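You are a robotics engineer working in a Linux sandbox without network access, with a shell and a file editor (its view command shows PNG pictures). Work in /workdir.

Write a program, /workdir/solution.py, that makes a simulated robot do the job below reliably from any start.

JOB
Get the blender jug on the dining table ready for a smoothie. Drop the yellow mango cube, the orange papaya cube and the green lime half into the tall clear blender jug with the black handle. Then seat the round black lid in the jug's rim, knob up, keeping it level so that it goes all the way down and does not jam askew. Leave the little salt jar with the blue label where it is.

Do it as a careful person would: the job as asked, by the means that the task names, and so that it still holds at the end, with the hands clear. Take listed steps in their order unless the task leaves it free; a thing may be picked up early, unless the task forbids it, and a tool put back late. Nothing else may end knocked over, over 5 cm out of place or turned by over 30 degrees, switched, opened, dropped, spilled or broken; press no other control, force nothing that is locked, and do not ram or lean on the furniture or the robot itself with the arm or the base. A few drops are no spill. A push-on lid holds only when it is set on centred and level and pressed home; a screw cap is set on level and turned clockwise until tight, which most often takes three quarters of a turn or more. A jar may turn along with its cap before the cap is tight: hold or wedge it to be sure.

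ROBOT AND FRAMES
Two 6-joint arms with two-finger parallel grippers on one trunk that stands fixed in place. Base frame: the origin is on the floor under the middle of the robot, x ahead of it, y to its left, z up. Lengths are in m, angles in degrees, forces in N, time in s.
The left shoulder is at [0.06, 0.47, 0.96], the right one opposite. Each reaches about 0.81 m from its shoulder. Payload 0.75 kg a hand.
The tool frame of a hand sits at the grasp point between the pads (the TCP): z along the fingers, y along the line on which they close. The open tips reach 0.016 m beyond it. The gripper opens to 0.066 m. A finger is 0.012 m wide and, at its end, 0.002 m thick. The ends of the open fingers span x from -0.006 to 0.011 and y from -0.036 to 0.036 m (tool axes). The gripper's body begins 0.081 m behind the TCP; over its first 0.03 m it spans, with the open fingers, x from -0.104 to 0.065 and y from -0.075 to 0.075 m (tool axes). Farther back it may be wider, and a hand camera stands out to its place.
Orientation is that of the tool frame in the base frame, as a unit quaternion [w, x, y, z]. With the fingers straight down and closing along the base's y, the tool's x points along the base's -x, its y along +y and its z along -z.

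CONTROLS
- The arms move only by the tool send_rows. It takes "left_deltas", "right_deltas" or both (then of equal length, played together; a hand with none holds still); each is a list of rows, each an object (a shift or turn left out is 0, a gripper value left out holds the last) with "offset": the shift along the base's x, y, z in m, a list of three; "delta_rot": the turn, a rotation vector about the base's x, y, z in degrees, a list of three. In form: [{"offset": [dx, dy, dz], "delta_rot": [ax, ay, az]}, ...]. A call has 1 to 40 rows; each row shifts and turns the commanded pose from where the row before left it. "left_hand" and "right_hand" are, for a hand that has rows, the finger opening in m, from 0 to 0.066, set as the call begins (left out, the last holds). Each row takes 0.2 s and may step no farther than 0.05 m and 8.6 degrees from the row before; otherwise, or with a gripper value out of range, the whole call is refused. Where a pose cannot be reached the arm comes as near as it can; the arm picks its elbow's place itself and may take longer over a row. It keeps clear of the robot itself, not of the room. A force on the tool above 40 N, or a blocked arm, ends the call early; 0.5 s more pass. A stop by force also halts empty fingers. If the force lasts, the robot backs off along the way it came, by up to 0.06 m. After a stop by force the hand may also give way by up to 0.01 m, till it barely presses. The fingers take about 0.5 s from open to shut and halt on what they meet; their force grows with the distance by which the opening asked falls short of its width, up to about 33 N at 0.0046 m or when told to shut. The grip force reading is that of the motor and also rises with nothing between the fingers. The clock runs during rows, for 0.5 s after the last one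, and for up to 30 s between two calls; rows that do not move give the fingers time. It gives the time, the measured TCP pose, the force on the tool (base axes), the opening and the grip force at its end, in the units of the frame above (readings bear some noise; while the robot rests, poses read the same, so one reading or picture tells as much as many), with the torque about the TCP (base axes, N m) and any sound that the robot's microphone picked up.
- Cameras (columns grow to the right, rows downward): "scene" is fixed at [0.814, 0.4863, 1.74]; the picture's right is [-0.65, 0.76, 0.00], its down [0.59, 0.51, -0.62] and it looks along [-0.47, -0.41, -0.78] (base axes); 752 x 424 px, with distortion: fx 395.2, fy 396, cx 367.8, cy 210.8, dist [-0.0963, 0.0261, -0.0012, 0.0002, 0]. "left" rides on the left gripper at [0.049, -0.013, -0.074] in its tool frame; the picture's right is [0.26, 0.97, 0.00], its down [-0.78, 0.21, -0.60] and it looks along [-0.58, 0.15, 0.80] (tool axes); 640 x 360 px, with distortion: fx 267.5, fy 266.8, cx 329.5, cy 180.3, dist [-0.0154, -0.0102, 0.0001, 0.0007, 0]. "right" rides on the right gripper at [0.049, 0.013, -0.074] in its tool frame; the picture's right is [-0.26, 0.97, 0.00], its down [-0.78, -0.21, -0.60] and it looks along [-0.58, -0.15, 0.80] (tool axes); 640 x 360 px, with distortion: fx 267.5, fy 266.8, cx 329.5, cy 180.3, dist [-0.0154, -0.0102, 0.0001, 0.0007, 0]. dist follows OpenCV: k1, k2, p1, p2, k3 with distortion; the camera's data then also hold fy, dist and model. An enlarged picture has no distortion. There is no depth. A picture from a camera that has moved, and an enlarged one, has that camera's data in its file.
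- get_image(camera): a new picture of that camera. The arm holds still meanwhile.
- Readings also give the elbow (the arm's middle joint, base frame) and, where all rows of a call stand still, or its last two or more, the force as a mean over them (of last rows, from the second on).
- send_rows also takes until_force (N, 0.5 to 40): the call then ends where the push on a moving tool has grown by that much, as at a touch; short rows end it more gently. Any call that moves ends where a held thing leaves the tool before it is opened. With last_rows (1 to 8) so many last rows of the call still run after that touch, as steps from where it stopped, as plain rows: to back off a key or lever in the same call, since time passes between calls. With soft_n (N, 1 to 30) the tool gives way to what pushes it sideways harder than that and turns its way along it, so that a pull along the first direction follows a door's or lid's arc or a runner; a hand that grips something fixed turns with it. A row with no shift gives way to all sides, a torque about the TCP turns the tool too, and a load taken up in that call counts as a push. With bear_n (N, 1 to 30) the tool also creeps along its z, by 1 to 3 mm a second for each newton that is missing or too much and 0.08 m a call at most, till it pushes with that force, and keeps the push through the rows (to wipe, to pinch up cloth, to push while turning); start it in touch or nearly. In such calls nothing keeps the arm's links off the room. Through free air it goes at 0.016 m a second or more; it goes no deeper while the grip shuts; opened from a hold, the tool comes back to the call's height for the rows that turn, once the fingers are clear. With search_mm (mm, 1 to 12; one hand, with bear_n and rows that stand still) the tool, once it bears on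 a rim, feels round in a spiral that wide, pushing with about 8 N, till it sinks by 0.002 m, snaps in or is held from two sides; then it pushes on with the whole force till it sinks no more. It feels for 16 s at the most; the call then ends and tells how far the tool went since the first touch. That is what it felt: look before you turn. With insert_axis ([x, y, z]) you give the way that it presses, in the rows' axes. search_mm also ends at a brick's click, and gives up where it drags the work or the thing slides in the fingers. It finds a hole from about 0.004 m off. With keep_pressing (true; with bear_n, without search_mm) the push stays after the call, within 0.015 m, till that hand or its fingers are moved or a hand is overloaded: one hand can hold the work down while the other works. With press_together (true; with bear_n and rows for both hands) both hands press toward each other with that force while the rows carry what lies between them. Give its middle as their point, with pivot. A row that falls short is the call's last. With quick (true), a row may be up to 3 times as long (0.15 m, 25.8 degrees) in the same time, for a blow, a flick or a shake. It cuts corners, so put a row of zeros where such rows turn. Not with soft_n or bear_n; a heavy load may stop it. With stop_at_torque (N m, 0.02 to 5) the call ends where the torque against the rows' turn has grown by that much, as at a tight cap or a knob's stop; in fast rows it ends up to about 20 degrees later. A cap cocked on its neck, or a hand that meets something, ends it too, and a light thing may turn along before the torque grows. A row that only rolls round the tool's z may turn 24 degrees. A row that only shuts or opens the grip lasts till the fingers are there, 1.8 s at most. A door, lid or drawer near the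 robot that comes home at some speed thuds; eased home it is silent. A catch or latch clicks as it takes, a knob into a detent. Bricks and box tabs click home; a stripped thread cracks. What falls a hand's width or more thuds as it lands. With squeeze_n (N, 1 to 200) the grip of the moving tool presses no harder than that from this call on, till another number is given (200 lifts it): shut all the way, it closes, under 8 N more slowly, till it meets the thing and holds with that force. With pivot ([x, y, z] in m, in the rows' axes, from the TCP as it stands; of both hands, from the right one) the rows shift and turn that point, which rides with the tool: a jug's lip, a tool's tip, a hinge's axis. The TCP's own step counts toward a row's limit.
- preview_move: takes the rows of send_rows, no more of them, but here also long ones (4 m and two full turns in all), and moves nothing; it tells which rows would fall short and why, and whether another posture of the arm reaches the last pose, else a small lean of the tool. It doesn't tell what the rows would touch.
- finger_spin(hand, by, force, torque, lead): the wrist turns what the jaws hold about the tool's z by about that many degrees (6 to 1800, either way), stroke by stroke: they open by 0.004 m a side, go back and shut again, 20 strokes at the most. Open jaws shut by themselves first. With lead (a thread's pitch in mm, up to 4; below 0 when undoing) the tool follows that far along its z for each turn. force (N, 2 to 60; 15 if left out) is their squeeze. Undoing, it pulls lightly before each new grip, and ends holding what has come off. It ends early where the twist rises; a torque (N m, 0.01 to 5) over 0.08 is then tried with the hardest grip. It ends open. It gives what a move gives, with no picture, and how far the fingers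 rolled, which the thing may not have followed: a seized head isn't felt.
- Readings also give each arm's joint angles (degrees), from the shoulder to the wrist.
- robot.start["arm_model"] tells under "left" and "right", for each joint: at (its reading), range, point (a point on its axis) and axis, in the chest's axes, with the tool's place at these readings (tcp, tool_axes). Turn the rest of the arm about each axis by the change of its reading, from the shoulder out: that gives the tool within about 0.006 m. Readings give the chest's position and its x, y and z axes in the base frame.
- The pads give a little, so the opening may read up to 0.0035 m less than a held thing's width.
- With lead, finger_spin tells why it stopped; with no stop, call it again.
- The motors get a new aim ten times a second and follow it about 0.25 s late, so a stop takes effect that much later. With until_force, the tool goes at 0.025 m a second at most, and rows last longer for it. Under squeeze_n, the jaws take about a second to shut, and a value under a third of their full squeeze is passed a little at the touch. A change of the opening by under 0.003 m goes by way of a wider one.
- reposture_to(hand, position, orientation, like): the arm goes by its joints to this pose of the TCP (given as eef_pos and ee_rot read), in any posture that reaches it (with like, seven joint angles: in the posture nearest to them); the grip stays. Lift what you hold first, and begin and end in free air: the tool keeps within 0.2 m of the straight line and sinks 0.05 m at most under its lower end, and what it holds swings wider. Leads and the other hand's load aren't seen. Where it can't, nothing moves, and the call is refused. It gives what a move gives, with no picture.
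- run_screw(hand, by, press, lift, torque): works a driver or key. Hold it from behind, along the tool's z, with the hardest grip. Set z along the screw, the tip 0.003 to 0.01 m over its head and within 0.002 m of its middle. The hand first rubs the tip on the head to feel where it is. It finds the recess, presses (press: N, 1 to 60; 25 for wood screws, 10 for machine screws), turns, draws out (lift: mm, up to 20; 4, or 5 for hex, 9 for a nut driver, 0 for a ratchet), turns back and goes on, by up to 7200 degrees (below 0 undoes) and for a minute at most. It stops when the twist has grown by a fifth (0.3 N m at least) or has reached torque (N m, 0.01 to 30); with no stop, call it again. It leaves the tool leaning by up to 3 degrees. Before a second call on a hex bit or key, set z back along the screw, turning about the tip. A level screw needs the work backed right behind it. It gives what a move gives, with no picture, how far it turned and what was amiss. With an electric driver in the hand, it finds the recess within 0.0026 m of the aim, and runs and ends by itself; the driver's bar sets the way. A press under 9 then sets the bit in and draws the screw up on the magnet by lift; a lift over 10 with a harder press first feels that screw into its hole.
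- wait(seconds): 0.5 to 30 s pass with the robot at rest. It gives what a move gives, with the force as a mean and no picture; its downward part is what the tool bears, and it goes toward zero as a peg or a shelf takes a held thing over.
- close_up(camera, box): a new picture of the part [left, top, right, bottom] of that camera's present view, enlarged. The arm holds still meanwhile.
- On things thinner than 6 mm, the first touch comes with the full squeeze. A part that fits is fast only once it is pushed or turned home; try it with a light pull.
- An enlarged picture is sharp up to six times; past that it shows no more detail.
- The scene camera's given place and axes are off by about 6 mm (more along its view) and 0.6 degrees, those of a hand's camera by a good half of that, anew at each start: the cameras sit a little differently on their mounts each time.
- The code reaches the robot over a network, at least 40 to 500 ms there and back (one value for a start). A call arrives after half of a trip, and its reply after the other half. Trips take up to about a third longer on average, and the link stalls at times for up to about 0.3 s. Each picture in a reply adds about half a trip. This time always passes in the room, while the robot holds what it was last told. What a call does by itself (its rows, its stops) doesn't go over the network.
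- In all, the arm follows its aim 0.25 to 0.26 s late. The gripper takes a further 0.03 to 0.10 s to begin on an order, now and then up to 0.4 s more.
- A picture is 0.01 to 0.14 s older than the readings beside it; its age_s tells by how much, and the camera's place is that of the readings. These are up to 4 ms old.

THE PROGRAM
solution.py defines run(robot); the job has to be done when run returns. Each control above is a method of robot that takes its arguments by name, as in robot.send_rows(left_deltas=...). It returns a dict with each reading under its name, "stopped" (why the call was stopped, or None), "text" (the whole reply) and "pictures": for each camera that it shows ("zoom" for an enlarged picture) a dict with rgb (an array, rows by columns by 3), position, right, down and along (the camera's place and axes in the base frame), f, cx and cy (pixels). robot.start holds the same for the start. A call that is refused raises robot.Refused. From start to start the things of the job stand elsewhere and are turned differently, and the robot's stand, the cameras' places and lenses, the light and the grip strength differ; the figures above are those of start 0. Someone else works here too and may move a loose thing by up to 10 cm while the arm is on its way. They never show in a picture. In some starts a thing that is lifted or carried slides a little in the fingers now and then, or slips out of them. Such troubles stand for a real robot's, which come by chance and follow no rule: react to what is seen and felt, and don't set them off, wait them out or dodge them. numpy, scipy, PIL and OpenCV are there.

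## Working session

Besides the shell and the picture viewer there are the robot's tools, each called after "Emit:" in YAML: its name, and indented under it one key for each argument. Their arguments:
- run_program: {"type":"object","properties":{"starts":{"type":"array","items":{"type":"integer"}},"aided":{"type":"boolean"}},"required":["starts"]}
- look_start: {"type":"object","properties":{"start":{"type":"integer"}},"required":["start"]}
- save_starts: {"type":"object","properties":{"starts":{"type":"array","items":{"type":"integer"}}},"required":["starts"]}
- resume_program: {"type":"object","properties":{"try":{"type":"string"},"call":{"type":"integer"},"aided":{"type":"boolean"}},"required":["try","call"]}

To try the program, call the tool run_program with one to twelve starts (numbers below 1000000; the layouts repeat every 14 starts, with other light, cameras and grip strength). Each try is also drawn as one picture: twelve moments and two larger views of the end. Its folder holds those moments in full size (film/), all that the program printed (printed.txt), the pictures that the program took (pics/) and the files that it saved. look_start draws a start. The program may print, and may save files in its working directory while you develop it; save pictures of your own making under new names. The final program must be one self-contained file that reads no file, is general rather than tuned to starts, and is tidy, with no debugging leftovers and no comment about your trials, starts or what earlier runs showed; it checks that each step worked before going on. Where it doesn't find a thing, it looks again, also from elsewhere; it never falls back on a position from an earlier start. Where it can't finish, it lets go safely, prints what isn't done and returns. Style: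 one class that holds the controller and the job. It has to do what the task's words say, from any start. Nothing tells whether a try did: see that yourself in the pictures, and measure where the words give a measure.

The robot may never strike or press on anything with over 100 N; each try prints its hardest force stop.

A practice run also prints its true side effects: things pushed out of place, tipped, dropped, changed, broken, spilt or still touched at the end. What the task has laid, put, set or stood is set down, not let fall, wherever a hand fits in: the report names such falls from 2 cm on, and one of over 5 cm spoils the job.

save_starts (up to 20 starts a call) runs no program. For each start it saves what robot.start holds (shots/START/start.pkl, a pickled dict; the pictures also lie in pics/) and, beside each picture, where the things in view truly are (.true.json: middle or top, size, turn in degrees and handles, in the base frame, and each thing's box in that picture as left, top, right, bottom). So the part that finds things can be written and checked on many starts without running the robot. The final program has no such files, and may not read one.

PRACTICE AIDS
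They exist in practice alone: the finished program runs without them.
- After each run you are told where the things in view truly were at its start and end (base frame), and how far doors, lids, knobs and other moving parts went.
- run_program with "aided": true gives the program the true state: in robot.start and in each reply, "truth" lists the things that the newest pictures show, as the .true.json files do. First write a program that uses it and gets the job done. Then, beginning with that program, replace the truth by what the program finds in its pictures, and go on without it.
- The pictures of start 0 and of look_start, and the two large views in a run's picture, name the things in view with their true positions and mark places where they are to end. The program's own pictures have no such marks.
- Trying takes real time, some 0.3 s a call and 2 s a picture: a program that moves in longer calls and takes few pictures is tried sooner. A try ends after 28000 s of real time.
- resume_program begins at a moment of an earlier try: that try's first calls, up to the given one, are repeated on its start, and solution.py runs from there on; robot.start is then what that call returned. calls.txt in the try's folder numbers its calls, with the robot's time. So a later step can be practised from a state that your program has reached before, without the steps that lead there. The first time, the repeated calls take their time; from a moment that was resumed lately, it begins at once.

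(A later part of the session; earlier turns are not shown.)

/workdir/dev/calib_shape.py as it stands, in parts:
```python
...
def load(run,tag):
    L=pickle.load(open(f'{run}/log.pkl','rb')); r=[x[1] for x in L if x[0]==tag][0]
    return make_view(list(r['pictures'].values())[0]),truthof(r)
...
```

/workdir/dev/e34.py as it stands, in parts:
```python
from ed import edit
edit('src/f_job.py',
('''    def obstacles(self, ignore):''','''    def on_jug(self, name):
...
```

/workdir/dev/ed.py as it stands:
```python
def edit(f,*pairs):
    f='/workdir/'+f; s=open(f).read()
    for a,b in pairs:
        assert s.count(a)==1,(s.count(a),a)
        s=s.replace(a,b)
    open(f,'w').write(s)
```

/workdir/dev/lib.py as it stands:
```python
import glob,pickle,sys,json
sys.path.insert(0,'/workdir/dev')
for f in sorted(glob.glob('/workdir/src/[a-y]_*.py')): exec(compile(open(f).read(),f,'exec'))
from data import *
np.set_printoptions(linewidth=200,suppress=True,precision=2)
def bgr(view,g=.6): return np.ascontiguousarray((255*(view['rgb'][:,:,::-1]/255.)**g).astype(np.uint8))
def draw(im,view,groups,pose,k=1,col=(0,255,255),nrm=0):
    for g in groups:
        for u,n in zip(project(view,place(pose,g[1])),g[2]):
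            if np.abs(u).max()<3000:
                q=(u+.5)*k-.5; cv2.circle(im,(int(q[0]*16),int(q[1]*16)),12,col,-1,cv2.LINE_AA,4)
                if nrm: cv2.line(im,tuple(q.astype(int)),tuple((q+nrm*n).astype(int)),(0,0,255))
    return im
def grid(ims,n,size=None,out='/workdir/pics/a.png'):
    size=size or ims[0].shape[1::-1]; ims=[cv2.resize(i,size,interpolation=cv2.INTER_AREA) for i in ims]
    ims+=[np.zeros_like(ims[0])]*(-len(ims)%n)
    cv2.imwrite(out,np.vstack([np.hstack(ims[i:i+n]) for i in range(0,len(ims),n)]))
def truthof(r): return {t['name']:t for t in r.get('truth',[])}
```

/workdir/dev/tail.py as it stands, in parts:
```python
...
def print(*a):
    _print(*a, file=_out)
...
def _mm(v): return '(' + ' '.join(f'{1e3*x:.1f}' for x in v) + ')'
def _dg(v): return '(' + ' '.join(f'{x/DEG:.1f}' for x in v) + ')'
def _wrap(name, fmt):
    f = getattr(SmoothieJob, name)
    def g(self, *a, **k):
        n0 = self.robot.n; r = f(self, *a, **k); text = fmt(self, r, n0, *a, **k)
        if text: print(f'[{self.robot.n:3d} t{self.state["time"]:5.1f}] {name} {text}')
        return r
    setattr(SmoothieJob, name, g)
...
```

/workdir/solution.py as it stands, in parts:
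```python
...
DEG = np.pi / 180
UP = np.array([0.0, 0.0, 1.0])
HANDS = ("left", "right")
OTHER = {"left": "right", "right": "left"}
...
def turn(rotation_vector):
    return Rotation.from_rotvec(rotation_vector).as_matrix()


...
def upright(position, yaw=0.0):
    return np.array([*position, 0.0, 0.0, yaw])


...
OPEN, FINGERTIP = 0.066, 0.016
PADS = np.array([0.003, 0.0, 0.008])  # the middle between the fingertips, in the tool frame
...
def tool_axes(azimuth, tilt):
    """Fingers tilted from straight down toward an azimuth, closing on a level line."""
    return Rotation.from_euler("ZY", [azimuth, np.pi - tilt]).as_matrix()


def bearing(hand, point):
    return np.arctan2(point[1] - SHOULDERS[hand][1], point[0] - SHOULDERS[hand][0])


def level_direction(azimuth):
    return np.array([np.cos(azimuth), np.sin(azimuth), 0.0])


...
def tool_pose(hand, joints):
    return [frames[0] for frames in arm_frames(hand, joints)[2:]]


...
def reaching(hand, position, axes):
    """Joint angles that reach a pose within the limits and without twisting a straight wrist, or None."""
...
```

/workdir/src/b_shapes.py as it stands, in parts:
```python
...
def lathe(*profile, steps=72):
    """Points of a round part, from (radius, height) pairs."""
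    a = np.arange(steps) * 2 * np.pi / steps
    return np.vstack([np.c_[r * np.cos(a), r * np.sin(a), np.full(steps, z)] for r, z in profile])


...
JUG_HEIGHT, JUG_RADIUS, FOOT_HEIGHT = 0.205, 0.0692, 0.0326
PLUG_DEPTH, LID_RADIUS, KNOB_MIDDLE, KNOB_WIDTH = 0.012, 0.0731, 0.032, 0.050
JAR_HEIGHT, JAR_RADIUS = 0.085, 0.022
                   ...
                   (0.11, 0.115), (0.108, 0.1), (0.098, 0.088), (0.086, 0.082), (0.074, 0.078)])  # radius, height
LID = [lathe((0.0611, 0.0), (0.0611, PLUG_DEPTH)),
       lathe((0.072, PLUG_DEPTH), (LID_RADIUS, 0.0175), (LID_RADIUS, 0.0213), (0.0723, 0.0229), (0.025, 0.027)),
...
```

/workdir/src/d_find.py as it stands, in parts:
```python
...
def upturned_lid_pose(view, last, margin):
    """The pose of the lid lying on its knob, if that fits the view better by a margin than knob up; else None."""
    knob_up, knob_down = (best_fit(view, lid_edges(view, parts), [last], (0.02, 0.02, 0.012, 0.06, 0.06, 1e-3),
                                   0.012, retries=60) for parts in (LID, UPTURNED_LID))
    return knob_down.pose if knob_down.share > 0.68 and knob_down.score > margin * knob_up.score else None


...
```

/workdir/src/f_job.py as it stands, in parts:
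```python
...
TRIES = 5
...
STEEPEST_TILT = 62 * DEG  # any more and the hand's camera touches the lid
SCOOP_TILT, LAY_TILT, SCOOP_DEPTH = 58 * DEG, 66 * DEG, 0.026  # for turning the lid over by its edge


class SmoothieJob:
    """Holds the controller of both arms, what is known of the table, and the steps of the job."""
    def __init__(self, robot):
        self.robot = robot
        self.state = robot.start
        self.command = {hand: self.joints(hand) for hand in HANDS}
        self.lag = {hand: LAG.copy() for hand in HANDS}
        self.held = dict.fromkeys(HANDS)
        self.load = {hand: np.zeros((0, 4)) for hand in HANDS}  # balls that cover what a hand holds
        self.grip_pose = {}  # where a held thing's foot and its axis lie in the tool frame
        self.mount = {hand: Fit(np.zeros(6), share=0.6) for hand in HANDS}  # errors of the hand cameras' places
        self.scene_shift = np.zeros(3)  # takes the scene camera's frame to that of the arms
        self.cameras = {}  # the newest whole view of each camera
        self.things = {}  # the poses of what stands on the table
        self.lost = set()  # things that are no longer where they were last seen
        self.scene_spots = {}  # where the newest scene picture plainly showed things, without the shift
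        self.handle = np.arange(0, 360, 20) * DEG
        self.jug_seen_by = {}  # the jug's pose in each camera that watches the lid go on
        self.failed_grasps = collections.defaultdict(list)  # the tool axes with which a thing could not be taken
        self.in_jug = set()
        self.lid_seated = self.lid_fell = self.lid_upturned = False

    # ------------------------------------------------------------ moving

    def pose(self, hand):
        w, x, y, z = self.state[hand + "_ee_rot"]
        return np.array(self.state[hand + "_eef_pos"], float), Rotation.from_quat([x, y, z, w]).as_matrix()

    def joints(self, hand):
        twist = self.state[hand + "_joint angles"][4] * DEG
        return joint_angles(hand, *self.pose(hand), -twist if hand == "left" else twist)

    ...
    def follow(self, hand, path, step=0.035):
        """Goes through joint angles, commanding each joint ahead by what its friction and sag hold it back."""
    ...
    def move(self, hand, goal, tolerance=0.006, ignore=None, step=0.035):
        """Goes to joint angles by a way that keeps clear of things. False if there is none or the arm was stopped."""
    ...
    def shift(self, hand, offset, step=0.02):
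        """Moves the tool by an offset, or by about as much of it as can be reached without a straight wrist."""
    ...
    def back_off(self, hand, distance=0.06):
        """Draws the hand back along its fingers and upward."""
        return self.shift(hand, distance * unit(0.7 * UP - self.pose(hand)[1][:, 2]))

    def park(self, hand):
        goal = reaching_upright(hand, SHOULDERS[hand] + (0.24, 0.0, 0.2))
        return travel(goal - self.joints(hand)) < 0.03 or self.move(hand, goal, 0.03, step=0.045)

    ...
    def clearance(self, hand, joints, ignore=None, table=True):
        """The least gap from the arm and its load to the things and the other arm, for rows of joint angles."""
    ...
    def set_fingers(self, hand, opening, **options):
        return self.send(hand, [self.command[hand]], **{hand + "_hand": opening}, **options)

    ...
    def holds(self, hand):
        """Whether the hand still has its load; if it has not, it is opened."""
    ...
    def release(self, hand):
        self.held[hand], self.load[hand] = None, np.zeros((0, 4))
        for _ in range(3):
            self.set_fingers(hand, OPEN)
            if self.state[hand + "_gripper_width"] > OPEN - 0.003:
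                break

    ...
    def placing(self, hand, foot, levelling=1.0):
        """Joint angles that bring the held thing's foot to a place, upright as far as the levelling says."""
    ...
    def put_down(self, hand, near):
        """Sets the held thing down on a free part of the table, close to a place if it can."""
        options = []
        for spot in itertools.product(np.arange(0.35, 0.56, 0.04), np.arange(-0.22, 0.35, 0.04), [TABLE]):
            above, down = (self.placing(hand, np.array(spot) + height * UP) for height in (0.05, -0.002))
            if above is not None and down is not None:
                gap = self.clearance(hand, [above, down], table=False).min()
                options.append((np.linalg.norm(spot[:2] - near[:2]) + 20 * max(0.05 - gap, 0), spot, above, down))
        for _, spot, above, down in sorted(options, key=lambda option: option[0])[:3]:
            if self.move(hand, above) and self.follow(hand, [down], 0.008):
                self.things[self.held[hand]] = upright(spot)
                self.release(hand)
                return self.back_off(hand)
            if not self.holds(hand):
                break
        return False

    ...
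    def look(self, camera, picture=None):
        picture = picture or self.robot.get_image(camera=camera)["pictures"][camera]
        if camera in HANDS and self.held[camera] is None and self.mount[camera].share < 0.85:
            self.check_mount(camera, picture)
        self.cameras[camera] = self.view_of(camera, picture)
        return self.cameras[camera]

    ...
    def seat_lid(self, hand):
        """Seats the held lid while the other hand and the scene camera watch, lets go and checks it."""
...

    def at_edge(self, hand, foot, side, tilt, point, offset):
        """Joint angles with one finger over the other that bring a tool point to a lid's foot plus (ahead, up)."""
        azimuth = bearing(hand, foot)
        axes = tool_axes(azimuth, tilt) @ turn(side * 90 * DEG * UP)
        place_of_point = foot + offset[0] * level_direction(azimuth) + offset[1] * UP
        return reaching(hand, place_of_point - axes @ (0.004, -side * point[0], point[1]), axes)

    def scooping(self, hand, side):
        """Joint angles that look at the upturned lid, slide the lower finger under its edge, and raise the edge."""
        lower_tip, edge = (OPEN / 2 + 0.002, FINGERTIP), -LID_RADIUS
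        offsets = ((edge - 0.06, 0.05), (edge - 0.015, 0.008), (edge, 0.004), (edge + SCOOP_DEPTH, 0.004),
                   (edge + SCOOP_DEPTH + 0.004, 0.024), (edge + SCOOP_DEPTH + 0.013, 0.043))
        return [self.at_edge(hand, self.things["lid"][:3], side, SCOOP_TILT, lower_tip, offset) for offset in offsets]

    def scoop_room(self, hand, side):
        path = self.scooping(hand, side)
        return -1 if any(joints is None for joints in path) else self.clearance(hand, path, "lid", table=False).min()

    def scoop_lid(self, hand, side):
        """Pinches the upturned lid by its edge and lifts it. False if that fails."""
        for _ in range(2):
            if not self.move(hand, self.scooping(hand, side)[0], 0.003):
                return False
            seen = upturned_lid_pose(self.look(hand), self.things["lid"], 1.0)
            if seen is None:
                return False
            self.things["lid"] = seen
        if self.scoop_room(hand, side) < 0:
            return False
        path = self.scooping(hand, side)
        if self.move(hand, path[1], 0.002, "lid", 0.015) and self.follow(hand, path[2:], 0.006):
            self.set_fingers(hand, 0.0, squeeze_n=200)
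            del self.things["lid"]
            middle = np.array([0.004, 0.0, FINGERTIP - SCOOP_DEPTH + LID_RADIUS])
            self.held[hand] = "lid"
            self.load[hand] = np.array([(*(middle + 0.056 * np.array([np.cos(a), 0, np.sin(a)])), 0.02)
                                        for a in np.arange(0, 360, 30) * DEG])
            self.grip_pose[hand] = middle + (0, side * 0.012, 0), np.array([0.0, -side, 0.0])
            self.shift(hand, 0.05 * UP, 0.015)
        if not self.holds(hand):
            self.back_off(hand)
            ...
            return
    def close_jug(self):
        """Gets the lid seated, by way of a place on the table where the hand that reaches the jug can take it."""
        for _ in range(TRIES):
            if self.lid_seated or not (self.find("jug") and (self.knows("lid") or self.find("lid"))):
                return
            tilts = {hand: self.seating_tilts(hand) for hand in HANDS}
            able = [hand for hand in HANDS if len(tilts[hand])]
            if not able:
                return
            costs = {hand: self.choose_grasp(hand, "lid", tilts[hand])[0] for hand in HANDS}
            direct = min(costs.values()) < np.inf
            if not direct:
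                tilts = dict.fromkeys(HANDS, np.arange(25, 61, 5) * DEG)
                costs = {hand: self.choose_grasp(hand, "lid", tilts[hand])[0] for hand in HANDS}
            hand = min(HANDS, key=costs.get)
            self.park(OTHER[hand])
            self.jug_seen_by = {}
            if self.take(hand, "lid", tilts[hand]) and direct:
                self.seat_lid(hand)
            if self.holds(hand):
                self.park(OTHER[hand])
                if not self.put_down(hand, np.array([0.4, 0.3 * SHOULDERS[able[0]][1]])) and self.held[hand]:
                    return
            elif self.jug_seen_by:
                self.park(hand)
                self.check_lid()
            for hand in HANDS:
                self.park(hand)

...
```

```bash
cd /workdir; cat dev/e35.py; cat dev/faults.py; cat dev/tail.py; cat dev/show.py; ls runs | tail -20
```

```text
_depth = [0.0]
_gp = SmoothieJob.grasp_point
SmoothieJob.grasp_point = lambda j, n, a, s=0.0: _gp(j, n, a, s) + _depth[0] * UP
def run(robot):
    global _out
    _out = open('trace.txt', 'w'); rec = _Rec(robot); j = SmoothieJob(rec)
    for h in HANDS: j.look(h, robot.start['pictures'][h])
    j.survey(robot.start['pictures']['scene']); home = j.things['lid'][:3].copy(); res = []
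    for k in range(9):
        _depth[0] = (0, -0.003, 0.003)[k % 3]
        if not j.find('lid') or rec.T['lid']['tilt'] > 90: break
        tilts = {h: j.seating_tilts(h) for h in HANDS}; j.failed_grasps.clear()
        h = min(HANDS, key=lambda h: j.choose_grasp(h, 'lid', tilts[h])[0]); j.park(OTHER[h]); n0 = rec.n
        ok = j.take(h, 'lid', tilts[h]); g = [e[2] for e in rec.log[n0:] if e[1].get('squeeze_n')]
        s = f'{1e3*_depth[0]:+.0f}{h[0]}{np.arccos(-j.pose(h)[1][2,2])/DEG:.0f}'
        if g: s += f' fz{g[-1][h+"_ft_force"][2]:.0f}'
        if not ok: s += ' LIFT' if g else ' NOGRIP'
        else:
            j.move(h, j.lid_at(h, HOVER + 0.02, 0.2), 0.015)
            if j.holds(h):
                j.look('scene'); s += f' t{rec.T["lid"]["tilt"]}'
                if not j.put_down(h, home): s += ' LOST-DOWN'
            else: s += ' CARRY'
        res.append(s); j.park(h)
    _pk.dump(rec.log, open('log.pkl', 'wb')); _out.close(); _print(' | '.join(res))

# ---- injected faults (practice only)
_done = set()
def _once(k):
    if k in _done: return False
    _done.add(k); return True
def _slip(j, h):
    j.set_fingers(h, OPEN); j.shift(h, 0.06 * UP); j.set_fingers(h, 0.0); j.wait(2.0); print('!! INJECTED slip')
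_lu = SmoothieJob.line_up_lid
def _lu2(j, h):
    r = _lu(j, h)
    if 'A' in FAULTS and _once('lid'):
        j.shift(h, np.array([0.004, 0.010, -0.003]) * np.random.default_rng().choice([-1, 1], 3) ** np.array([1, 1, 2])); _slip(j, h); return False
    return r
SmoothieJob.line_up_lid = _lu2
_dj = SmoothieJob.drop_in_jug
def _dj2(j, h):
    n = j.held[h]
    if 'C' in FAULTS and n != 'papaya' and _once(n):
        j.move(h, reaching_upright(h, j.pose(h)[0] + 0.1 * UP, 20 * DEG)); _slip(j, h)
    if 'B' in FAULTS and n == 'papaya' and _once('jug'):
        j.things['jug'][:2] += (0.03, -0.065); j.handle = np.arange(0, 360, 20) * DEG; print('!! INJECTED jug error')
    return _dj(j, h)
SmoothieJob.drop_in_jug = _dj2
if 'S' in FAULTS:
    straightness = lambda joints: np.zeros(len(np.atleast_2d(joints)))
if 'D' in FAULTS:
    _ga, _count = _Rec.__getattr__, [0]
    def _ga2(s, name):
        call = _ga(s, name)
        if name != 'send_rows': return call
        def cut(**kw):
            key = next(k for k in kw if 'deltas' in k)
            if len(kw[key]) > 4:
                _count[0] += 1
                if _count[0] % 7 == 3:
                    kw[key] = kw[key][:len(kw[key]) // 2]
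                    r = dict(call(**kw)); r['text'] += '\nout of reach'; print('!! INJECTED short call', s.n)
                    return r
            return call(**kw)
        return cut
    _Rec.__getattr__ = _ga2
if 'E' in FAULTS:
    _lu3 = SmoothieJob.line_up_lid
    def _lu4(j, h):
        if _once('half'):
            short = np.random.default_rng().uniform(0.025, 0.125)
            j.move(h, j.lid_at(h, HOVER, short), 0.003, step=0.025); _slip(j, h); t = j.robot.T['lid']
            j.look('scene'); t = j.robot.T['lid']; print(f'!! short {short:.3f} lid now', t['centre'], t['tilt']); return False
        return _lu3(j, h)
    SmoothieJob.line_up_lid = _lu4
    SmoothieJob.add_fruit = lambda j, n: j.in_jug.add(n) or True


# ======================= development tracing (not part of the final program)
import pickle as _pk, time as _time
np.set_printoptions(linewidth=220, suppress=True, precision=4)
_print, _out = print, None
def print(*a):
    _print(*a, file=_out)
class _Rec:
    def __init__(s, robot):
        s.r, s.start, s.Refused, s.log, s.T, s.n, s.np = robot, robot.start, robot.Refused, [], {}, 0, 0
        s.keep('start', {}, robot.start)
    def keep(s, name, kw, r):
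        q = dict(r)
        if q.get('pictures'):
            q['pictures'] = {c: dict(p, rgb=None) for c, p in q['pictures'].items()}
            s.np += 1
        s.log.append((name, kw, q))
        for t in r.get('truth') or []: s.T[t['name'].split()[-1] if 'blender' in t['name'] else t['name'].split()[0]] = t
    def __getattr__(s, name):
        def call(**kw):
            old = dict(s.T); r = getattr(s.r, name)(**kw); s.n += 1; s.keep(name, kw, r)
            if r.get('stopped'): print(f'   !! call {s.n} STOPPED', r['stopped'][:150])
            if r.get('heard'):
                text = ''
                if 'jug' in old:
                    j = old['jug']; ax = np.array(j['centre'][:2]) - .0253 * level_direction(j['yaw'] * DEG)[:2]
                    for k in FRUITS:
                        if k in old and old[k]['centre'][2] > 1.0:
                            text = f"DROP {k} z {old[k]['centre'][2]} r {1e3*np.linalg.norm(old[k]['centre'][:2]-ax):.0f} tilt {old[k]['tilt']} jug moved {_mm(np.subtract(s.T['jug']['centre'], j['centre']))}"
                print(f'   .. call {s.n} heard', r['heard'], text)
            return r
        return call
def _true(job, name):
    t = job.robot.T.get(name)
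    if t is None: return None
    c = np.array(t['centre'], float)
    if name == 'jug': c -= 0.0253 * level_direction(t['yaw'] * DEG)
    c[2] = t['foot_top_z'][0] if name != 'lid' else c[2] - .0195
    return c
def _mm(v): return '(' + ' '.join(f'{1e3*x:.1f}' for x in v) + ')'
def _dg(v): return '(' + ' '.join(f'{x/DEG:.1f}' for x in v) + ')'
def _wrap(name, fmt):
    f = getattr(SmoothieJob, name)
    def g(self, *a, **k):
        n0 = self.robot.n; r = f(self, *a, **k); text = fmt(self, r, n0, *a, **k)
        if text: print(f'[{self.robot.n:3d} t{self.state["time"]:5.1f}] {name} {text}')
        return r
    setattr(SmoothieJob, name, g)
def _err(j, n, p):
    t = _true(j, n); return _mm(p[:3] - t) if t is not None else _mm(p[:3])
_last = [None]
def _bf(*a, _f=best_fit, **k):
    r = _f(*a, **k); _last.append(r); return r
best_fit = _bf
def _mv(j, r, n0, h, goal, tol=.006, *a, **k):
    if goal is None: return f'{h[0]} NO GOAL'
    e = j.pose(h)[0] - tool_pose(h, goal)[0]
    if not r or j.robot.n - n0 > 3 or np.linalg.norm(e) > tol: return f'{h[0]} ok={r} calls {j.robot.n-n0} at {_mm(j.pose(h)[0])} err {_mm(e)}'
_wrap('move', _mv)
_wrap('survey', lambda j, r, n0, *a: (' '.join(f'{n}{_err(j,n,p)}' for n, p in j.things.items()) + f' shift {_mm(j.scene_shift)} h{len(j.handle)}' if a else '') + (f' LOST {j.lost}' if j.lost else ''))
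_wrap('find', lambda j, r, n0, n, *a, **k: f'{n} -> {r} calls {j.robot.n-n0} in_jug {j.in_jug}' if not r or j.robot.n - n0 > 2 else '')
def _lc(j, r, n0, h, n, sp):
    if r is None: return f'{h[0]} {n} NOT SEEN {_last[-1].share:.2f} {_last[-1].found}'
    p, R = j.pose(h); old = j.things[n]; j.things[n] = r; m = (j.grasp_point(n, R) - p) @ R; j.things[n] = old
    return f'{h[0]} {n} tilt {np.arccos(min(1,-R[2,2]))/DEG:.0f} in tool {_mm(m)} vs true {_err(j,n,r)} lean/yaw {_dg(r[3:])} share {next((f.share for f in _last[::-1] if f.pose is r), 0):.2f}'
_wrap('look_closely', _lc)
_wrap('grip', lambda j, r, n0, h, n: f'{n} -> {r} width {j.state[h+"_gripper_width"]}')
_wrap('release', lambda j, r, n0, h: f'{h[0]} at {_mm(j.pose(h)[0])} tilt {np.arccos(-j.pose(h)[1][2,2])/DEG:.0f} jug est {_err(j,"jug",j.things["jug"])} shift {_mm(j.scene_shift)}')
_wrap('rim_from_fruit', lambda j, r, n0, h: f'correction {_mm(r - j.things["jug"][:3] - JUG_HEIGHT * UP)} tool-rim {_mm(j.pose(h)[0] - r)}' + (f' TRUE {_mm(j.robot.T[j.held[h]]["centre"] - _true(j, "jug") - JUG_HEIGHT * UP)}' if j.robot.T else ''))
_wrap('put_down', lambda j, r, n0, *a: f'-> {r}')
_wrap('take', lambda j, r, n0, h, n, t: '' if r else f'{n} FAILED')
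_wrap('post_watcher', lambda j, r, n0, h: ' '.join(f'{c} {_err(j,"jug",p)} {_dg(p[3:5])}' for c, p in j.jug_seen_by.items()) + ' ' + ' '.join(f'{f.share:.2f}/{f.found}' for f in _last[-2:]))
_parts = []
def _mi(j, r, n0, c, *a):
    _parts.append(f'{c[0]} ' + ('None' if r is None else f'{_mm(r[0][:3])}{_dg(r[0][3:])}') + ' ' + ' '.join(f'{f.share:.2f}/{f.found}' for f in _last[-2:]))
_wrap('measure_in', _mi)
def _ml(j, r, n0, *a):
    t = f' TRUE {_mm(_true(j,"lid")-_true(j,"jug")-SEAT)} tilt {j.robot.T["lid"]["tilt"]}' if 'lid' in j.robot.T else ''
    s = ('None' if r is None else f'{_mm(r[:3])}{_dg(r[3:])}') + t + ' | ' + ' | '.join(_parts); _parts.clear(); return s
_wrap('measure_lid', _ml)
_wrap('line_up_lid', lambda j, r, n0, h: '' if r else 'FAILED')
_wrap('press_lid_home', lambda j, r, n0, h: f'-> {r}')
def run(robot):
    global _out
    _out = open('trace.txt', 'w'); rec = _Rec(robot)
    try:
        job = SmoothieJob(rec); job.run(); print('pictures', rec.np, 'calls', rec.n, 'time', job.state['time'])
    finally:
        _pk.dump(rec.log, open('log.pkl', 'wb'))
        _out.close()
        for line in open('trace.txt'):
            if any(w in line for w in ('!!', 'FAILED', 'NOT SEEN', 'NO GOAL', 'put_down', 'None', 'Not ', 'The lid', 'pictures', '-> False', 'ok=False', 'refused')) or 'DROP' in line and '(0.0 0.0 0.0)' not in line: _print(line.rstrip()[:130])
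_wrap('regain_posture', lambda j, r, n0, h: f'!! {h[0]} calls {j.robot.n-n0} joints {_dg(j.joints(h))} cmd {_dg(j.command[h])} {j.state["stopped"]}')
# usage: show.py run call call ... : pictures taken at those calls
from lib import *
def load(run):
    d=(glob.glob(f'/workdir/runs/{run}/') or glob.glob(f'/workdir/runs/{run}*/'))[0]; L=pickle.load(open(d+'log.pkl','rb'))
    files=[f for f in sorted(glob.glob(d+'pics/*.png')) if not os.path.basename(f).startswith('000')]
    for n,x in enumerate(L):
        for c,p in (x[2].get('pictures') or {}).items(): p['file']=d+f'pics/000_{c}.png' if n==0 else files.pop(0)
    return L
def filled(p): return dict(p,rgb=cv2.imread(p['file'])[:,:,::-1].copy())
def pic(L,n,cam=None):
    P=L[n][2]['pictures']; return filled(P[cam] if cam else list(P.values())[0])
if __name__=='__main__':
    L=load(sys.argv[1]); ims=[]
    if len(sys.argv)==2: print(' '.join(f"{n}:{x[0][0]}{x[1].get('camera','')[:1]}" for n,x in enumerate(L) if x[2].get('pictures'))); sys.exit()
    for a in sys.argv[2:]:
        im=bgr(make_view(pic(L,int(a),'scene' if a=='0' else None)),.75); cv2.putText(im,a,(5,25),0,.8,(0,255,255),2); ims.append(im)
    grid(ims,min(3,len(ims)) if len(ims)!=4 else 2,(640,360))
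026_start133
026_start134
026_start135
027_start126
027_start127
027_start134
028_start1
028_start10
028_start2
028_start3
028_start4
028_start5
028_start8
028_start9
029_start116
029_start126
029_start127
029_start128
029_start131
029_start134
```

```bash
cd /workdir/dev; cat ed.py; python3 - <<'EOF'
from ed import edit
s=open('/workdir/src/f_job.py').read()
a=s.index('    def at_edge(self'); b=s.index('    def close_jug(self')
new='''    def at_edge(self, hand, foot, side, tilt, point, offset):
        """Joint angles with one finger over the other that bring a point of the tool to an offset from a lid's foot.

        The point is given toward the lower finger and along the fingers, the offset ahead and up.
        """
        azimuth = bearing(hand, foot)
        axes = tool_axes(azimuth, tilt) @ turn(side * 90 * DEG * UP)
        goal = foot + offset[0] * level_direction(azimuth) + offset[1] * UP
        return reaching(hand, goal - axes @ (PADS[0], -side * point[0], point[1]), axes)

    def scooping(self, hand, side):
        """Joint angles that look at the upturned lid, slide the lower finger under its edge, and raise the edge."""
        offsets = np.array([(-0.06, 0.05), (-0.015, 0.008), (0.0, 0.004), (SCOOP_DEPTH, 0.004),
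                            (SCOOP_DEPTH + 0.004, 0.024), (SCOOP_DEPTH + 0.013, 0.043)]) - (LID_RADIUS, 0)
        return [self.at_edge(hand, self.things["lid"][:3], side, SCOOP_TILT, LOWER_TIP, offset) for offset in offsets]

    def laying(self, hand, foot):
        """Joint angles that roll the scooped lid over, set its far edge down, and draw the open hand from under it."""
        far_edge = (PLUG_DEPTH, FINGERTIP - SCOOP_DEPTH + LID_RADIUS + PLUG_RADIUS)
        steps = ((LAY_TILT, far_edge, (PLUG_RADIUS, 0.05)), (LAY_TILT, far_edge, (PLUG_RADIUS, 0.0)),
                 (SCOOP_TILT, LOWER_TIP, (-0.055, 0.008)), (SCOOP_TILT, LOWER_TIP, (-0.09, 0.008)))
        return [self.at_edge(hand, foot, -self.scooped_side, *step) for step in steps]

    def scoop_room(self, hand, side):
        path = self.scooping(hand, side)
        return -1 if any(joints is None for joints in path) else self.clearance(hand, path, "lid", table=False).min()

    def scoop_lid(self, hand, side):
        """Pinches the upturned lid by its edge and lifts it."""
        for _ in range(2):
            arrived = self.move(hand, self.scooping(hand, side)[0], 0.003)
            seen = upturned_lid_pose(self.look(hand), self.things["lid"], 1.0) if arrived else None
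            if seen is None:
                return
            self.things["lid"] = seen
        path = self.scooping(hand, side)
        if self.scoop_room(hand, side) < 0 or not self.move(hand, path[1], 0.002, "lid", 0.015):
            return
        if self.follow(hand, path[2:], 0.006):
            self.set_fingers(hand, 0.0, squeeze_n=200)
            middle = (PADS[0], 0.0, FINGERTIP - SCOOP_DEPTH + LID_RADIUS, 0.02)
            self.load[hand] = middle + lathe((0.056, 0.0), steps=12) @ np.eye(4)[[0, 2, 1]]
            self.held[hand], self.scooped_side = "lid", side
            self.grip_pose[hand] = np.array(middle[:3]), np.array([0.0, -side, 0.0])
        if self.holds(hand):
            del self.things["lid"]
            self.shift(hand, 0.05 * UP, 0.015)
        else:
            self.back_off(hand)

'''
open('/workdir/src/f_job.py','w').write(s[:a]+new+s[b:])
edit('src/f_job.py',
('''        self.lid_seated = self.lid_fell = self.lid_upturned = False
''','''        self.lid_seated = self.lid_fell = self.lid_upturned = False
        self.scooped_side = 0  # which way the hand is rolled while it holds the lid by its edge
'''),
('''        self.held[hand], self.load[hand] = None, np.zeros((0, 4))
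        for _ in range(3):''','''        self.held[hand], self.load[hand], self.scooped_side = None, np.zeros((0, 4)), 0
        for _ in range(3):'''),
('''            above, down = (self.placing(hand, np.array(spot) + height * UP) for height in (0.05, -0.002))
            if above is not None and down is not None:
                gap = self.clearance(hand, [above, down], table=False).min()
                options.append((np.linalg.norm(spot[:2] - near[:2]) + 20 * max(0.05 - gap, 0), spot, above, down))
        for _, spot, above, down in sorted(options, key=lambda option: option[0])[:3]:
            if self.move(hand, above) and self.follow(hand, [down], 0.008):
                self.things[self.held[hand]] = upright(spot)
                self.release(hand)
                return self.back_off(hand)
''','''            path = (self.laying(hand, np.array(spot)) if self.scooped_side
                    else [self.placing(hand, np.array(spot) + height * UP) for height in (0.05, -0.002)])
            if all(joints is not None for joints in path):
                gap = self.clearance(hand, path, table=False).min()
                options.append((np.linalg.norm(spot[:2] - near[:2]) + 20 * max(0.05 - gap, 0), spot, path))
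        for _, spot, (above, down, *out) in sorted(options, key=lambda option: option[0])[:3]:
            if self.move(hand, above) and self.follow(hand, [down], 0.008):
                self.things[self.held[hand]] = upright(spot)
                self.release(hand)
                if out:
                    self.follow(hand, out, 0.008)
                return self.back_off(hand)
'''),
('''        for _ in range(TRIES):
            if self.lid_seated or not''','''        for _ in range(TRIES + 3):
            if self.lid_seated or not'''),
('''                self.seat_lid(hand)
            if self.holds(hand):
''','''                self.seat_lid(hand)
            if self.lid_upturned:  # it is turned over as it is put down
                hand, side = max(itertools.product(HANDS, (1, -1)), key=lambda way: min(self.scoop_room(*way), 0.05))
                self.park(OTHER[hand])
                self.lid_upturned = False
                if self.scoop_room(hand, side) < 0:
                    return
                self.scoop_lid(hand, side)
            if self.holds(hand):
'''),
('''for turning the lid over by its edge
''','''for turning the lid over by its edge
LOWER_TIP = (OPEN / 2 + 0.002, FINGERTIP)
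'''))
edit('src/b_shapes.py',
('PLUG_DEPTH, LID_RADIUS, KNOB_MIDDLE, KNOB_WIDTH = 0.012, 0.0731, 0.032, 0.050','PLUG_DEPTH, PLUG_RADIUS, LID_RADIUS, KNOB_MIDDLE, KNOB_WIDTH = 0.012, 0.0611, 0.0731, 0.032, 0.050'),
('lathe((0.0611, 0.0), (0.0611, PLUG_DEPTH))','lathe((PLUG_RADIUS, 0.0), (PLUG_RADIUS, PLUG_DEPTH))'))
EOF
python3 - <<'EOF'
import re
p='/workdir/dev/tail.py'; s=open(p).read()
s+='''def _sc(j, r, n0, h, side):
    t = j.robot.T.get('lid'); return f'!! {h[0]} side {side} held {j.held[h]} width {j.state[h+"_gripper_width"]} joints {_dg(j.joints(h))}'
_wrap('scoop_lid', _sc)
'''
open(p,'w').write(s)
p='/workdir/dev/faults.py'; s=open(p).read()
s=s.replace("uniform(0.025, 0.125)","uniform(0.075, 0.115)")
s+='''if 'P' in FAULTS:
    _fo = SmoothieJob.follow
    def _fo2(j, h, path, step=0.035):
        if step in (0.006, 0.008) and j.lid_fell:
            ok = True
            for p in path:
                ok = _fo(j, h, [p], step); j.look(h); j.look('scene'); t = j.robot.T['lid']; pos, R = j.pose(h)
                print(f'   step call {j.robot.n} ok {ok} tcp {_mm(pos)} err {_mm(pos - tool_pose(h, p)[0])} f {j.state[h+"_ft_force"]} lid {t["centre"]} tilt {t["tilt"]} in tool {_mm((t["centre"] - pos) @ R)} j {_dg(j.joints(h))}')
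                if not ok: break
            return ok
        return _fo(j, h, path, step)
    SmoothieJob.follow = _fo2
'''
open(p,'w').write(s)
EOF
./build.sh; echo "FAULTS='EP'" >> ../solution.py; cat faults.py >> ../solution.py; python3 -m py_compile ../solution.py; rm -rf ../__pycache__
```

```text
def edit(f,*pairs):
    f='/workdir/'+f; s=open(f).read()
    for a,b in pairs:
        assert s.count(a)==1,(s.count(a),a)
        s=s.replace(a,b)
    open(f,'w').write(s)
1578 solution.py
```

Emit:
run_program:
  starts: [1,2,3,4]
  aided: true

```text
start 1: the program ran to its end; ended at 387 s after 201 calls; force stops 0; side effects: none; picture: runs/030_start1/film.png
truly, at the start (base frame, m): mango chunk middle [0.431, 0.205, 0.831], turned 87.0 degrees; blender jug middle [0.434, 0.058, 0.923], turned -176.0 degrees; papaya chunk middle [0.509, 0.204, 0.831], turned -169.0 degrees; lime half middle [0.389, 0.386, 0.833], turned -8.0 degrees; blender lid middle [0.428, -0.214, 0.839], turned -120.0 degrees
truly, at the end (base frame, m): mango chunk middle [0.431, 0.205, 0.831], turned 87.0 degrees; blender jug middle [0.439, 0.068, 0.923], turned -173.0 degrees; papaya chunk middle [0.509, 0.204, 0.831], turned -169.0 degrees; lime half middle [0.389, 0.386, 0.833], turned -8.0 degrees; blender lid middle [0.464, 0.072, 1.032], turned 63.0 degrees
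!! INJECTED slip
!! short 0.110 lid now [0.342, -0.126, 0.839] 180
[ 35 t 72.9] measure_lid (-14.9 -7.6 -38.0)(1.9 -4.5) TRUE (-117.3 -185.3 -193.5) tilt 180 | l None 0.90/220 0.47/62 | s (-14.9 -7
[ 41 t 91.6] take lid FAILED
[ 44 t105.3] regain_posture !! r calls 1 joints (40.2 -18.6 142.9 -3.2 13.9 74.0) cmd (39.9 -20.0 142.1 -2.9 13.9 73.7) None
[ 66 t140.5] scoop_lid !! r side 1 held None width 0.0658 joints (49.0 -13.5 145.0 -0.8 -9.8 89.5)
[ 72 t156.4] take lid FAILED
[ 95 t199.3] scoop_lid !! r side 1 held None width 0.0661 joints (48.8 -8.4 140.1 -3.2 -10.0 92.9)
[100 t209.7] take lid FAILED
[121 t243.1] scoop_lid !! r side 1 held None width 0.0659 joints (49.0 -3.0 133.5 -1.9 -8.8 91.6)
[126 t253.7] take lid FAILED
[146 t283.7] scoop_lid !! r side 1 held lid width 0.0241 joints (49.7 8.0 120.3 -1.3 -5.6 91.0)
[159 t310.7] put_down -> True
The lid is seated.
pictures 95 calls 201 time 387.1

start 2: the program ran to its end; ended at 348 s after 190 calls; force stops 0; side effects: none; picture: runs/030_start2/film.png
truly, at the start (base frame, m): mango chunk middle [0.402, 0.282, 0.831], turned 124.0 degrees; blender jug middle [0.469, 0.075, 0.923], turned 159.0 degrees; papaya chunk middle [0.498, 0.241, 0.831], turned -53.0 degrees; lime half middle [0.376, 0.42, 0.833], turned 57.0 degrees; blender lid middle [0.43, -0.185, 0.839], turned 106.0 degrees
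truly, at the end (base frame, m): mango chunk middle [0.402, 0.282, 0.831], turned 124.0 degrees; blender jug middle [0.473, 0.076, 0.923], turned 161.0 degrees; papaya chunk middle [0.498, 0.241, 0.831], turned -53.0 degrees; lime half middle [0.376, 0.42, 0.833], turned 57.0 degrees; blender lid middle [0.496, 0.067, 1.032], turned 32.0 degrees
!! INJECTED slip
!! short 0.109 lid now [0.404, -0.072, 0.839] 180
[ 33 t 56.2] measure_lid None TRUE (-88.6 -137.9 -193.5) tilt 180 | l None 0.90/221 0.48/64 | s None 0.48/64 0.54/68
[ 39 t 70.9] take lid FAILED
[ 59 t100.8] scoop_lid !! r side 1 held None width 0.0662 joints (46.9 0.5 129.5 2.1 -7.8 87.4)
[ 61 t104.0] regain_posture !! r calls 1 joints (43.5 -6.1 119.7 -6.0 11.7 89.1) cmd (43.3 -7.9 118.8 -6.3 12.0 89.2) None
[ 66 t116.5] take lid FAILED
[ 86 t150.5] scoop_lid !! r side 1 held None width 0.0659 joints (57.0 5.2 124.3 -3.2 -7.0 92.9)
[ 92 t163.4] take lid FAILED
[ 95 t179.6] regain_posture !! l calls 1 joints (-48.1 -8.2 127.4 -2.8 15.7 78.3) cmd (-48.4 -9.9 126.2 -2.5 16.4 78.0) None
[ 98 t184.2] scoop_lid !! l side 1 held None width 0.066 joints (-55.6 1.6 141.2 -1.6 -20.8 91.2)
[103 t198.0] take lid FAILED
[124 t235.6] scoop_lid !! l side 1 held lid width 0.0247 joints (-55.2 9.4 120.9 -0.8 -8.1 91.3)
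[138 t263.7] put_down -> True
The lid is seated.
pictures 86 calls 190 time 347.6

start 3: the program ran to its end; ended at 152 s after 87 calls; force stops 0; side effects: none; picture: runs/030_start3/film.png
truly, at the start (base frame, m): mango chunk middle [0.452, 0.163, 0.831], turned 110.0 degrees; blender jug middle [0.528, -0.008, 0.923], turned 129.0 degrees; papaya chunk middle [0.557, 0.324, 0.831], turned 177.0 degrees; lime half middle [0.37, 0.401, 0.833], turned -126.0 degrees; blender lid middle [0.488, -0.231, 0.839], turned -95.0 degrees
truly, at the end (base frame, m): mango chunk middle [0.452, 0.163, 0.831], turned 110.0 degrees; blender jug middle [0.528, -0.008, 0.923], turned 129.0 degrees; papaya chunk middle [0.557, 0.324, 0.831], turned 177.0 degrees; lime half middle [0.37, 0.401, 0.833], turned -126.0 degrees; blender lid middle [0.543, -0.028, 1.032], turned -72.0 degrees
!! INJECTED slip
!! short 0.106 lid now [0.306, -0.236, 0.839] 0
[ 37 t 66.8] measure_lid None TRUE (-237.9 -208.3 -193.5) tilt 0 | l None 0.92/225 0.43/58 | s None 0.43/58 0.48/60
The lid is seated.
pictures 39 calls 87 time 151.7

start 4: the program ran to its end; ended at 252 s after 107 calls; force stops 0; side effects: none; picture: runs/030_start4/film.png
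truly, at the start (base frame, m): mango chunk middle [0.367, 0.245, 0.831], turned -83.0 degrees; blender jug middle [0.459, 0.043, 0.923], turned 94.0 degrees; papaya chunk middle [0.618, 0.351, 0.831], turned 164.0 degrees; lime half middle [0.349, 0.414, 0.833], turned -69.0 degrees; blender lid middle [0.421, -0.262, 0.839], turned -4.0 degrees
truly, at the end (base frame, m): mango chunk middle [0.367, 0.245, 0.831], turned -83.0 degrees; blender jug middle [0.46, 0.043, 0.923], turned 93.0 degrees; papaya chunk middle [0.618, 0.351, 0.831], turned 164.0 degrees; lime half middle [0.349, 0.414, 0.833], turned -69.0 degrees; blender lid middle [0.463, 0.018, 1.032], turned -29.0 degrees
!! INJECTED slip
!! short 0.096 lid now [0.263, -0.224, 0.839] 0
[ 34 t 75.7] measure_lid None TRUE (-197.3 -241.7 -193.5) tilt 0 | l None 0.96/236 0.54/71 | s None 0.54/71 0.55/69
   !! call 48 STOPPED stopped in row 10 (left hand): the held thing left the tool; the commanded pose is now the measured one
[ 48 t123.5] move l ok=False calls 1 at (241.8 -170.1 1120.9) err (-78.0 -338.8 -4.5)
[ 62 t160.5] look_closely l lid NOT SEEN 0.63 69
The lid is seated.
pictures 44 calls 107 time 251.4
```

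```bash
cd /workdir; sed -n '/INJECTED/,$p' runs/030_start1/trace.txt | cut -c1-230 | head -60
```

```text
!! INJECTED slip
!! short 0.110 lid now [0.342, -0.126, 0.839] 180
[ 32 t 68.2] release r at (388.0 -31.2 1195.5) tilt 53 jug est (-1.3 -3.9 0.0) shift (-2.2 -1.2 -10.4)
[ 35 t 72.9] measure_lid (-14.9 -7.6 -38.0)(1.9 -4.5) TRUE (-117.3 -185.3 -193.5) tilt 180 | l None 0.90/220 0.47/62 | s (-14.9 -7.6 -38.0)(1.9 -4.5) 0.78/98 0.84/77
[ 41 t 91.6] look_closely l lid tilt 31 in tool (-12.6 10.7 114.8) vs true (-1.7 6.7 -2.5) lean/yaw (1.6 2.0 0.0) share 0.95
[ 41 t 91.6] take lid FAILED
[ 44 t105.3] regain_posture !! r calls 1 joints (40.2 -18.6 142.9 -3.2 13.9 74.0) cmd (39.9 -20.0 142.1 -2.9 13.9 73.7) None
[ 47 t111.4] move r ok=True calls 5 at (263.2 -222.0 904.6) err (0.6 -0.8 -0.6)
   step call 54 ok True tcp (307.2 -184.3 871.7) err (1.8 -0.8 1.9) f [-5.3, -6.2, 6.0] lid [0.342, -0.126, 0.839] tilt 180 in tool (11.5 7.7 74.1) j (48.9 5.6 150.9 -0.8 -34.6 90.5)
   step call 57 ok True tcp (320.3 -164.0 868.0) err (-1.9 -0.4 -1.8) f [-7.3, -8.8, 3.7] lid [0.35, -0.114, 0.84] tilt 180 in tool (9.5 6.9 63.5) j (49.4 9.1 146.0 -1.2 -32.8 90.8)
   step call 60 ok True tcp (326.4 -161.3 885.7) err (1.6 -0.8 -4.1) f [-0.2, -2.3, -13.0] lid [0.355, -0.11, 0.844] tilt 169 in tool (11.8 -4.6 70.9) j (49.2 5.7 144.5 -0.5 -28.0 90.4)
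   step call 63 ok True tcp (330.6 -154.8 908.0) err (0.0 -1.2 -0.8) f [1.0, -2.4, -12.6] lid [0.358, -0.105, 0.852] tilt 158 in tool (11.5 -17.4 77.0) j (49.1 2.0 142.1 -1.7 -21.8 90.5)
[ 65 t137.5] release r at (330.9 -153.5 910.4) tilt 58 jug est (0.1 12.1 0.0) shift (-1.2 14.7 -10.4)
[ 66 t140.5] scoop_lid !! r side 1 held None width 0.0658 joints (49.0 -13.5 145.0 -0.8 -9.8 89.5)
[ 72 t156.4] look_closely l lid tilt 28 in tool (-12.0 -2.5 128.5) vs true (-5.4 7.4 -3.6) lean/yaw (1.3 2.0 0.0) share 0.90
[ 72 t156.4] take lid FAILED
   step call 83 ok True tcp (324.8 -164.6 871.2) err (0.6 -1.2 0.8) f [-10.0, -7.0, 3.8] lid [0.362, -0.106, 0.839] tilt 180 in tool (9.7 9.0 75.4) j (48.7 8.8 145.6 -1.3 -32.4 91.0)
   step call 86 ok True tcp (341.9 -144.0 870.1) err (0.8 -0.4 -0.3) f [-6.7, -9.6, 3.9] lid [0.373, -0.09, 0.84] tilt 180 in tool (11.7 7.3 67.8) j (49.1 11.9 140.0 -0.2 -29.6 89.7)
   step call 89 ok True tcp (342.8 -140.7 884.0) err (-0.9 -0.2 -6.4) f [0.2, -1.4, -12.2] lid [0.375, -0.087, 0.843] tilt 172 in tool (10.3 -1.1 74.1) j (49.2 9.2 138.8 -0.9 -25.4 90.6)
   step call 92 ok True tcp (348.6 -134.5 909.0) err (-0.9 -0.8 -0.4) f [-2.3, 0.0, -11.5] lid [0.38, -0.082, 0.851] tilt 159 in tool (10.1 -16.6 82.0) j (49.1 5.7 136.3 -1.2 -19.6 91.1)
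[ 94 t196.6] release r at (349.3 -133.0 911.6) tilt 58 jug est (-3.5 11.8 0.0) shift (-4.7 14.4 -10.4)
[ 95 t199.3] scoop_lid !! r side 1 held None width 0.0661 joints (48.8 -8.4 140.1 -3.2 -10.0 92.9)
[100 t209.7] look_closely r lid tilt 52 in tool (-30.5 -11.9 112.2) vs true (5.2 -2.3 7.2) lean/yaw (1.3 0.5 0.0) share 0.88
[100 t209.7] take lid FAILED
   step call 109 ok True tcp (345.1 -139.9 870.7) err (1.2 -0.8 0.6) f [-7.7, -8.2, 3.6] lid [0.38, -0.082, 0.839] tilt 180 in tool (11.5 8.1 73.3) j (49.2 12.6 139.1 0.3 -29.9 89.6)
   step call 112 ok True tcp (359.5 -119.2 868.7) err (-1.2 0.1 -1.4) f [-8.2, -7.7, 3.6] lid [0.388, -0.069, 0.84] tilt 180 in tool (10.3 6.0 63.4) j (49.2 15.6 133.5 -1.8 -27.0 91.0)
   step call 115 ok True tcp (363.7 -117.3 884.6) err (0.4 -1.1 -5.5) f [-0.5, -2.3, -11.3] lid [0.391, -0.066, 0.843] tilt 170 in tool (12.5 -4.3 70.2) j (49.1 13.0 132.1 -1.1 -22.5 90.7)
   step call 118 ok True tcp (369.7 -110.6 908.3) err (0.6 -1.2 -0.8) f [0.6, -2.4, -10.8] lid [0.395, -0.061, 0.852] tilt 158 in tool (13.3 -18.5 75.8) j (49.3 10.2 129.6 -0.2 -17.4 89.9)
[120 t240.5] release r at (368.6 -108.3 910.3) tilt 58 jug est (6.6 1.1 0.0) shift (5.6 4.0 -10.4)
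[121 t243.1] scoop_lid !! r side 1 held None width 0.0659 joints (49.0 -3.0 133.5 -1.9 -8.8 91.6)
[126 t253.7] look_closely r lid tilt 53 in tool (-27.1 1.9 111.0) vs true (5.5 -2.4 7.4) lean/yaw (1.2 0.5 0.0) share 0.94
[126 t253.7] take lid FAILED
   step call 135 ok True tcp (361.9 -113.5 871.8) err (-0.6 0.5 0.1) f [-8.6, -8.1, 5.2] lid [0.4, -0.056, 0.839] tilt 180 in tool (7.5 8.7 75.5) j (49.5 15.8 132.3 -2.0 -25.9 91.1)
   step call 138 ok True tcp (380.1 -95.7 870.1) err (0.9 -1.6 -1.6) f [-8.6, -10.5, 3.1] lid [0.407, -0.051, 0.841] tilt 177 in tool (8.3 2.5 59.1) j (49.3 19.0 126.8 -1.3 -23.9 91.3)
   step call 141 ok True tcp (383.5 -92.3 890.1) err (1.8 -1.3 -1.6) f [-0.6, -2.3, -10.8] lid [0.408, -0.048, 0.845] tilt 165 in tool (9.8 -11.4 66.1) j (49.2 16.2 125.1 -1.7 -18.8 91.3)
   step call 144 ok True tcp (386.8 -84.1 909.7) err (-0.7 0.1 -1.0) f [-1.9, -1.1, -11.2] lid [0.411, -0.044, 0.854] tilt 156 in tool (7.2 -22.6 68.8) j (49.6 14.4 122.8 -1.8 -15.1 91.5)
[146 t283.7] scoop_lid !! r side 1 held lid width 0.0241 joints (49.7 8.0 120.3 -1.3 -5.6 91.0)
   step call 151 ok True tcp (354.6 -169.7 885.1) err (0.3 1.8 3.6) f [-1.2, 1.0, 9.7] lid [0.392, -0.119, 0.862] tilt 24 in tool (-9.2 -3.4 66.4) j (45.8 12.1 145.2 0.7 -44.1 -90.1)
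[152 t300.5] release r at (354.4 -170.2 882.4) tilt 66 jug est (1.7 -11.7 0.0) shift (5.5 3.0 -10.4)
   step call 155 ok True tcp (353.2 -173.0 865.4) err (0.7 0.2 -0.8) f [-1.4, -4.1, -10.4] lid [0.387, -0.127, 0.839] tilt 0 in tool (-8.8 -7.6 61.8) j (45.8 11.5 142.9 1.5 -32.4 -90.9)
   step call 158 ok True tcp (328.2 -197.9 867.1) err (0.4 0.1 0.9) f [8.4, 6.6, -9.7] lid [0.387, -0.127, 0.839] tilt 0 in tool (-8.8 -25.1 92.6) j (45.9 7.2 150.1 1.9 -35.1 -91.2)
[159 t310.7] put_down -> True
[165 t323.3] look_closely r lid tilt 52 in tool (-31.5 3.5 109.0) vs true (4.7 -3.3 6.0) lean/yaw (1.6 0.1 -0.0) share 0.87
[168 t329.4] look_closely r lid tilt 53 in tool (0.8 -1.2 40.7) vs true (5.0 -3.2 4.5) lean/yaw (2.1 -0.4 0.0) share 0.81
[170 t332.6] look_closely r lid tilt 53 in tool (2.9 1.1 -2.0) vs true (2.4 -3.7 4.8) lean/yaw (1.4 -0.3 0.0) share 0.74
[172 t341.9] grip lid -> True width 0.0497
[179 t351.2] post_watcher left (-19.4 -5.8 -2.4) (-0.0 2.3) scene (0.3 -1.6 0.2) (0.5 -0.1) 0.92/226 0.91/222
[184 t360.9] measure_lid (4.4 -0.8 36.1)(-1.2 -0.6) TRUE (2.9 -1.1 38.5) tilt 1 | l (4.2 -2.3 36.3)(-1.0 -0.7) 0.88/97 0.87/166 | s (7.0 0.9 39.8)(-1.8 -1.2) 0.90/84 0.86/90
[188 t365.1] measure_lid (0.2 0.1 19.1)(0.1 -0.1) TRUE (-1.1 -1.1 20.5) tilt 1 | l (0.3 -1.4 19.0)(0.4 -0.2) 0.92/98 0.86/154 | s (2.0 1.3 21.6)(-0.8 -0.7) 0.91/86 0.84/80
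[191 t369.1] measure_lid (-0.3 0.9 -1.1)(0.1 -0.7) TRUE (-2.1 -0.1 0.5) tilt 1 | l (0.3 -1.1 -1.5)(0.1 -0.9) 0.89/93 0.82/114 | s (1.6 2.2 1.6)(-0.5 -1.1) 0.91/86 0.84/73
[194 t371.2] measure_lid (-0.3 0.6 -2.0)(-0.5 -0.0) TRUE (-2.1 -0.1 -0.5) tilt 0 | l (0.3 -1.3 -2.4)(-0.3 -0.2) 0.90/94 0.81/112 | s (1.5 1.9 0.6)(-1.2 -0.5) 0.91/85 0.84/72
[195 t373.3] press_lid_home -> True
[196 t374.6] release r at (463.0 66.2 1065.6) tilt 55 jug est (-3.3 -2.2 8.0) shift (-0.6 0.8 -10.4)
[200 t382.1] measure_lid (0.8 1.1 -2.0)(-0.9 -0.1) TRUE (-0.1 0.9 -0.5) tilt 0 | l (1.6 -0.9 -2.7)(-0.6 -0.4) 0.94/124 0.76/106 | s (2.9 2.6 1.4)(-1.4 -0.3) 0.93/116 0.85/71
The lid is seated.
pictures 95 calls 201 time 387.1
```

```bash
cd /workdir/dev; python3 show.py 030_start1 55 58 61 64 142 145 152 156 159
```

```text
Traceback (most recent call last):
  File "/workdir/dev/show.py", line 16, in <module>
    im=bgr(make_view(pic(L,int(a),'scene' if a=='0' else None)),.75); cv2.putText(im,a,(5,25),0,.8,(0,255,255),2); ims.append(im)
                     ~~~^^^^^^^^^^^^^^^^^^^^^^^^^^^^^^^^^^^^^^
  File "/workdir/dev/show.py", line 11, in pic
    P=L[n][2]['pictures']; return filled(P[cam] if cam else list(P.values())[0])
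                                                            ~~~~~~~~~~~~~~~~^^^
IndexError: list index out of range
```

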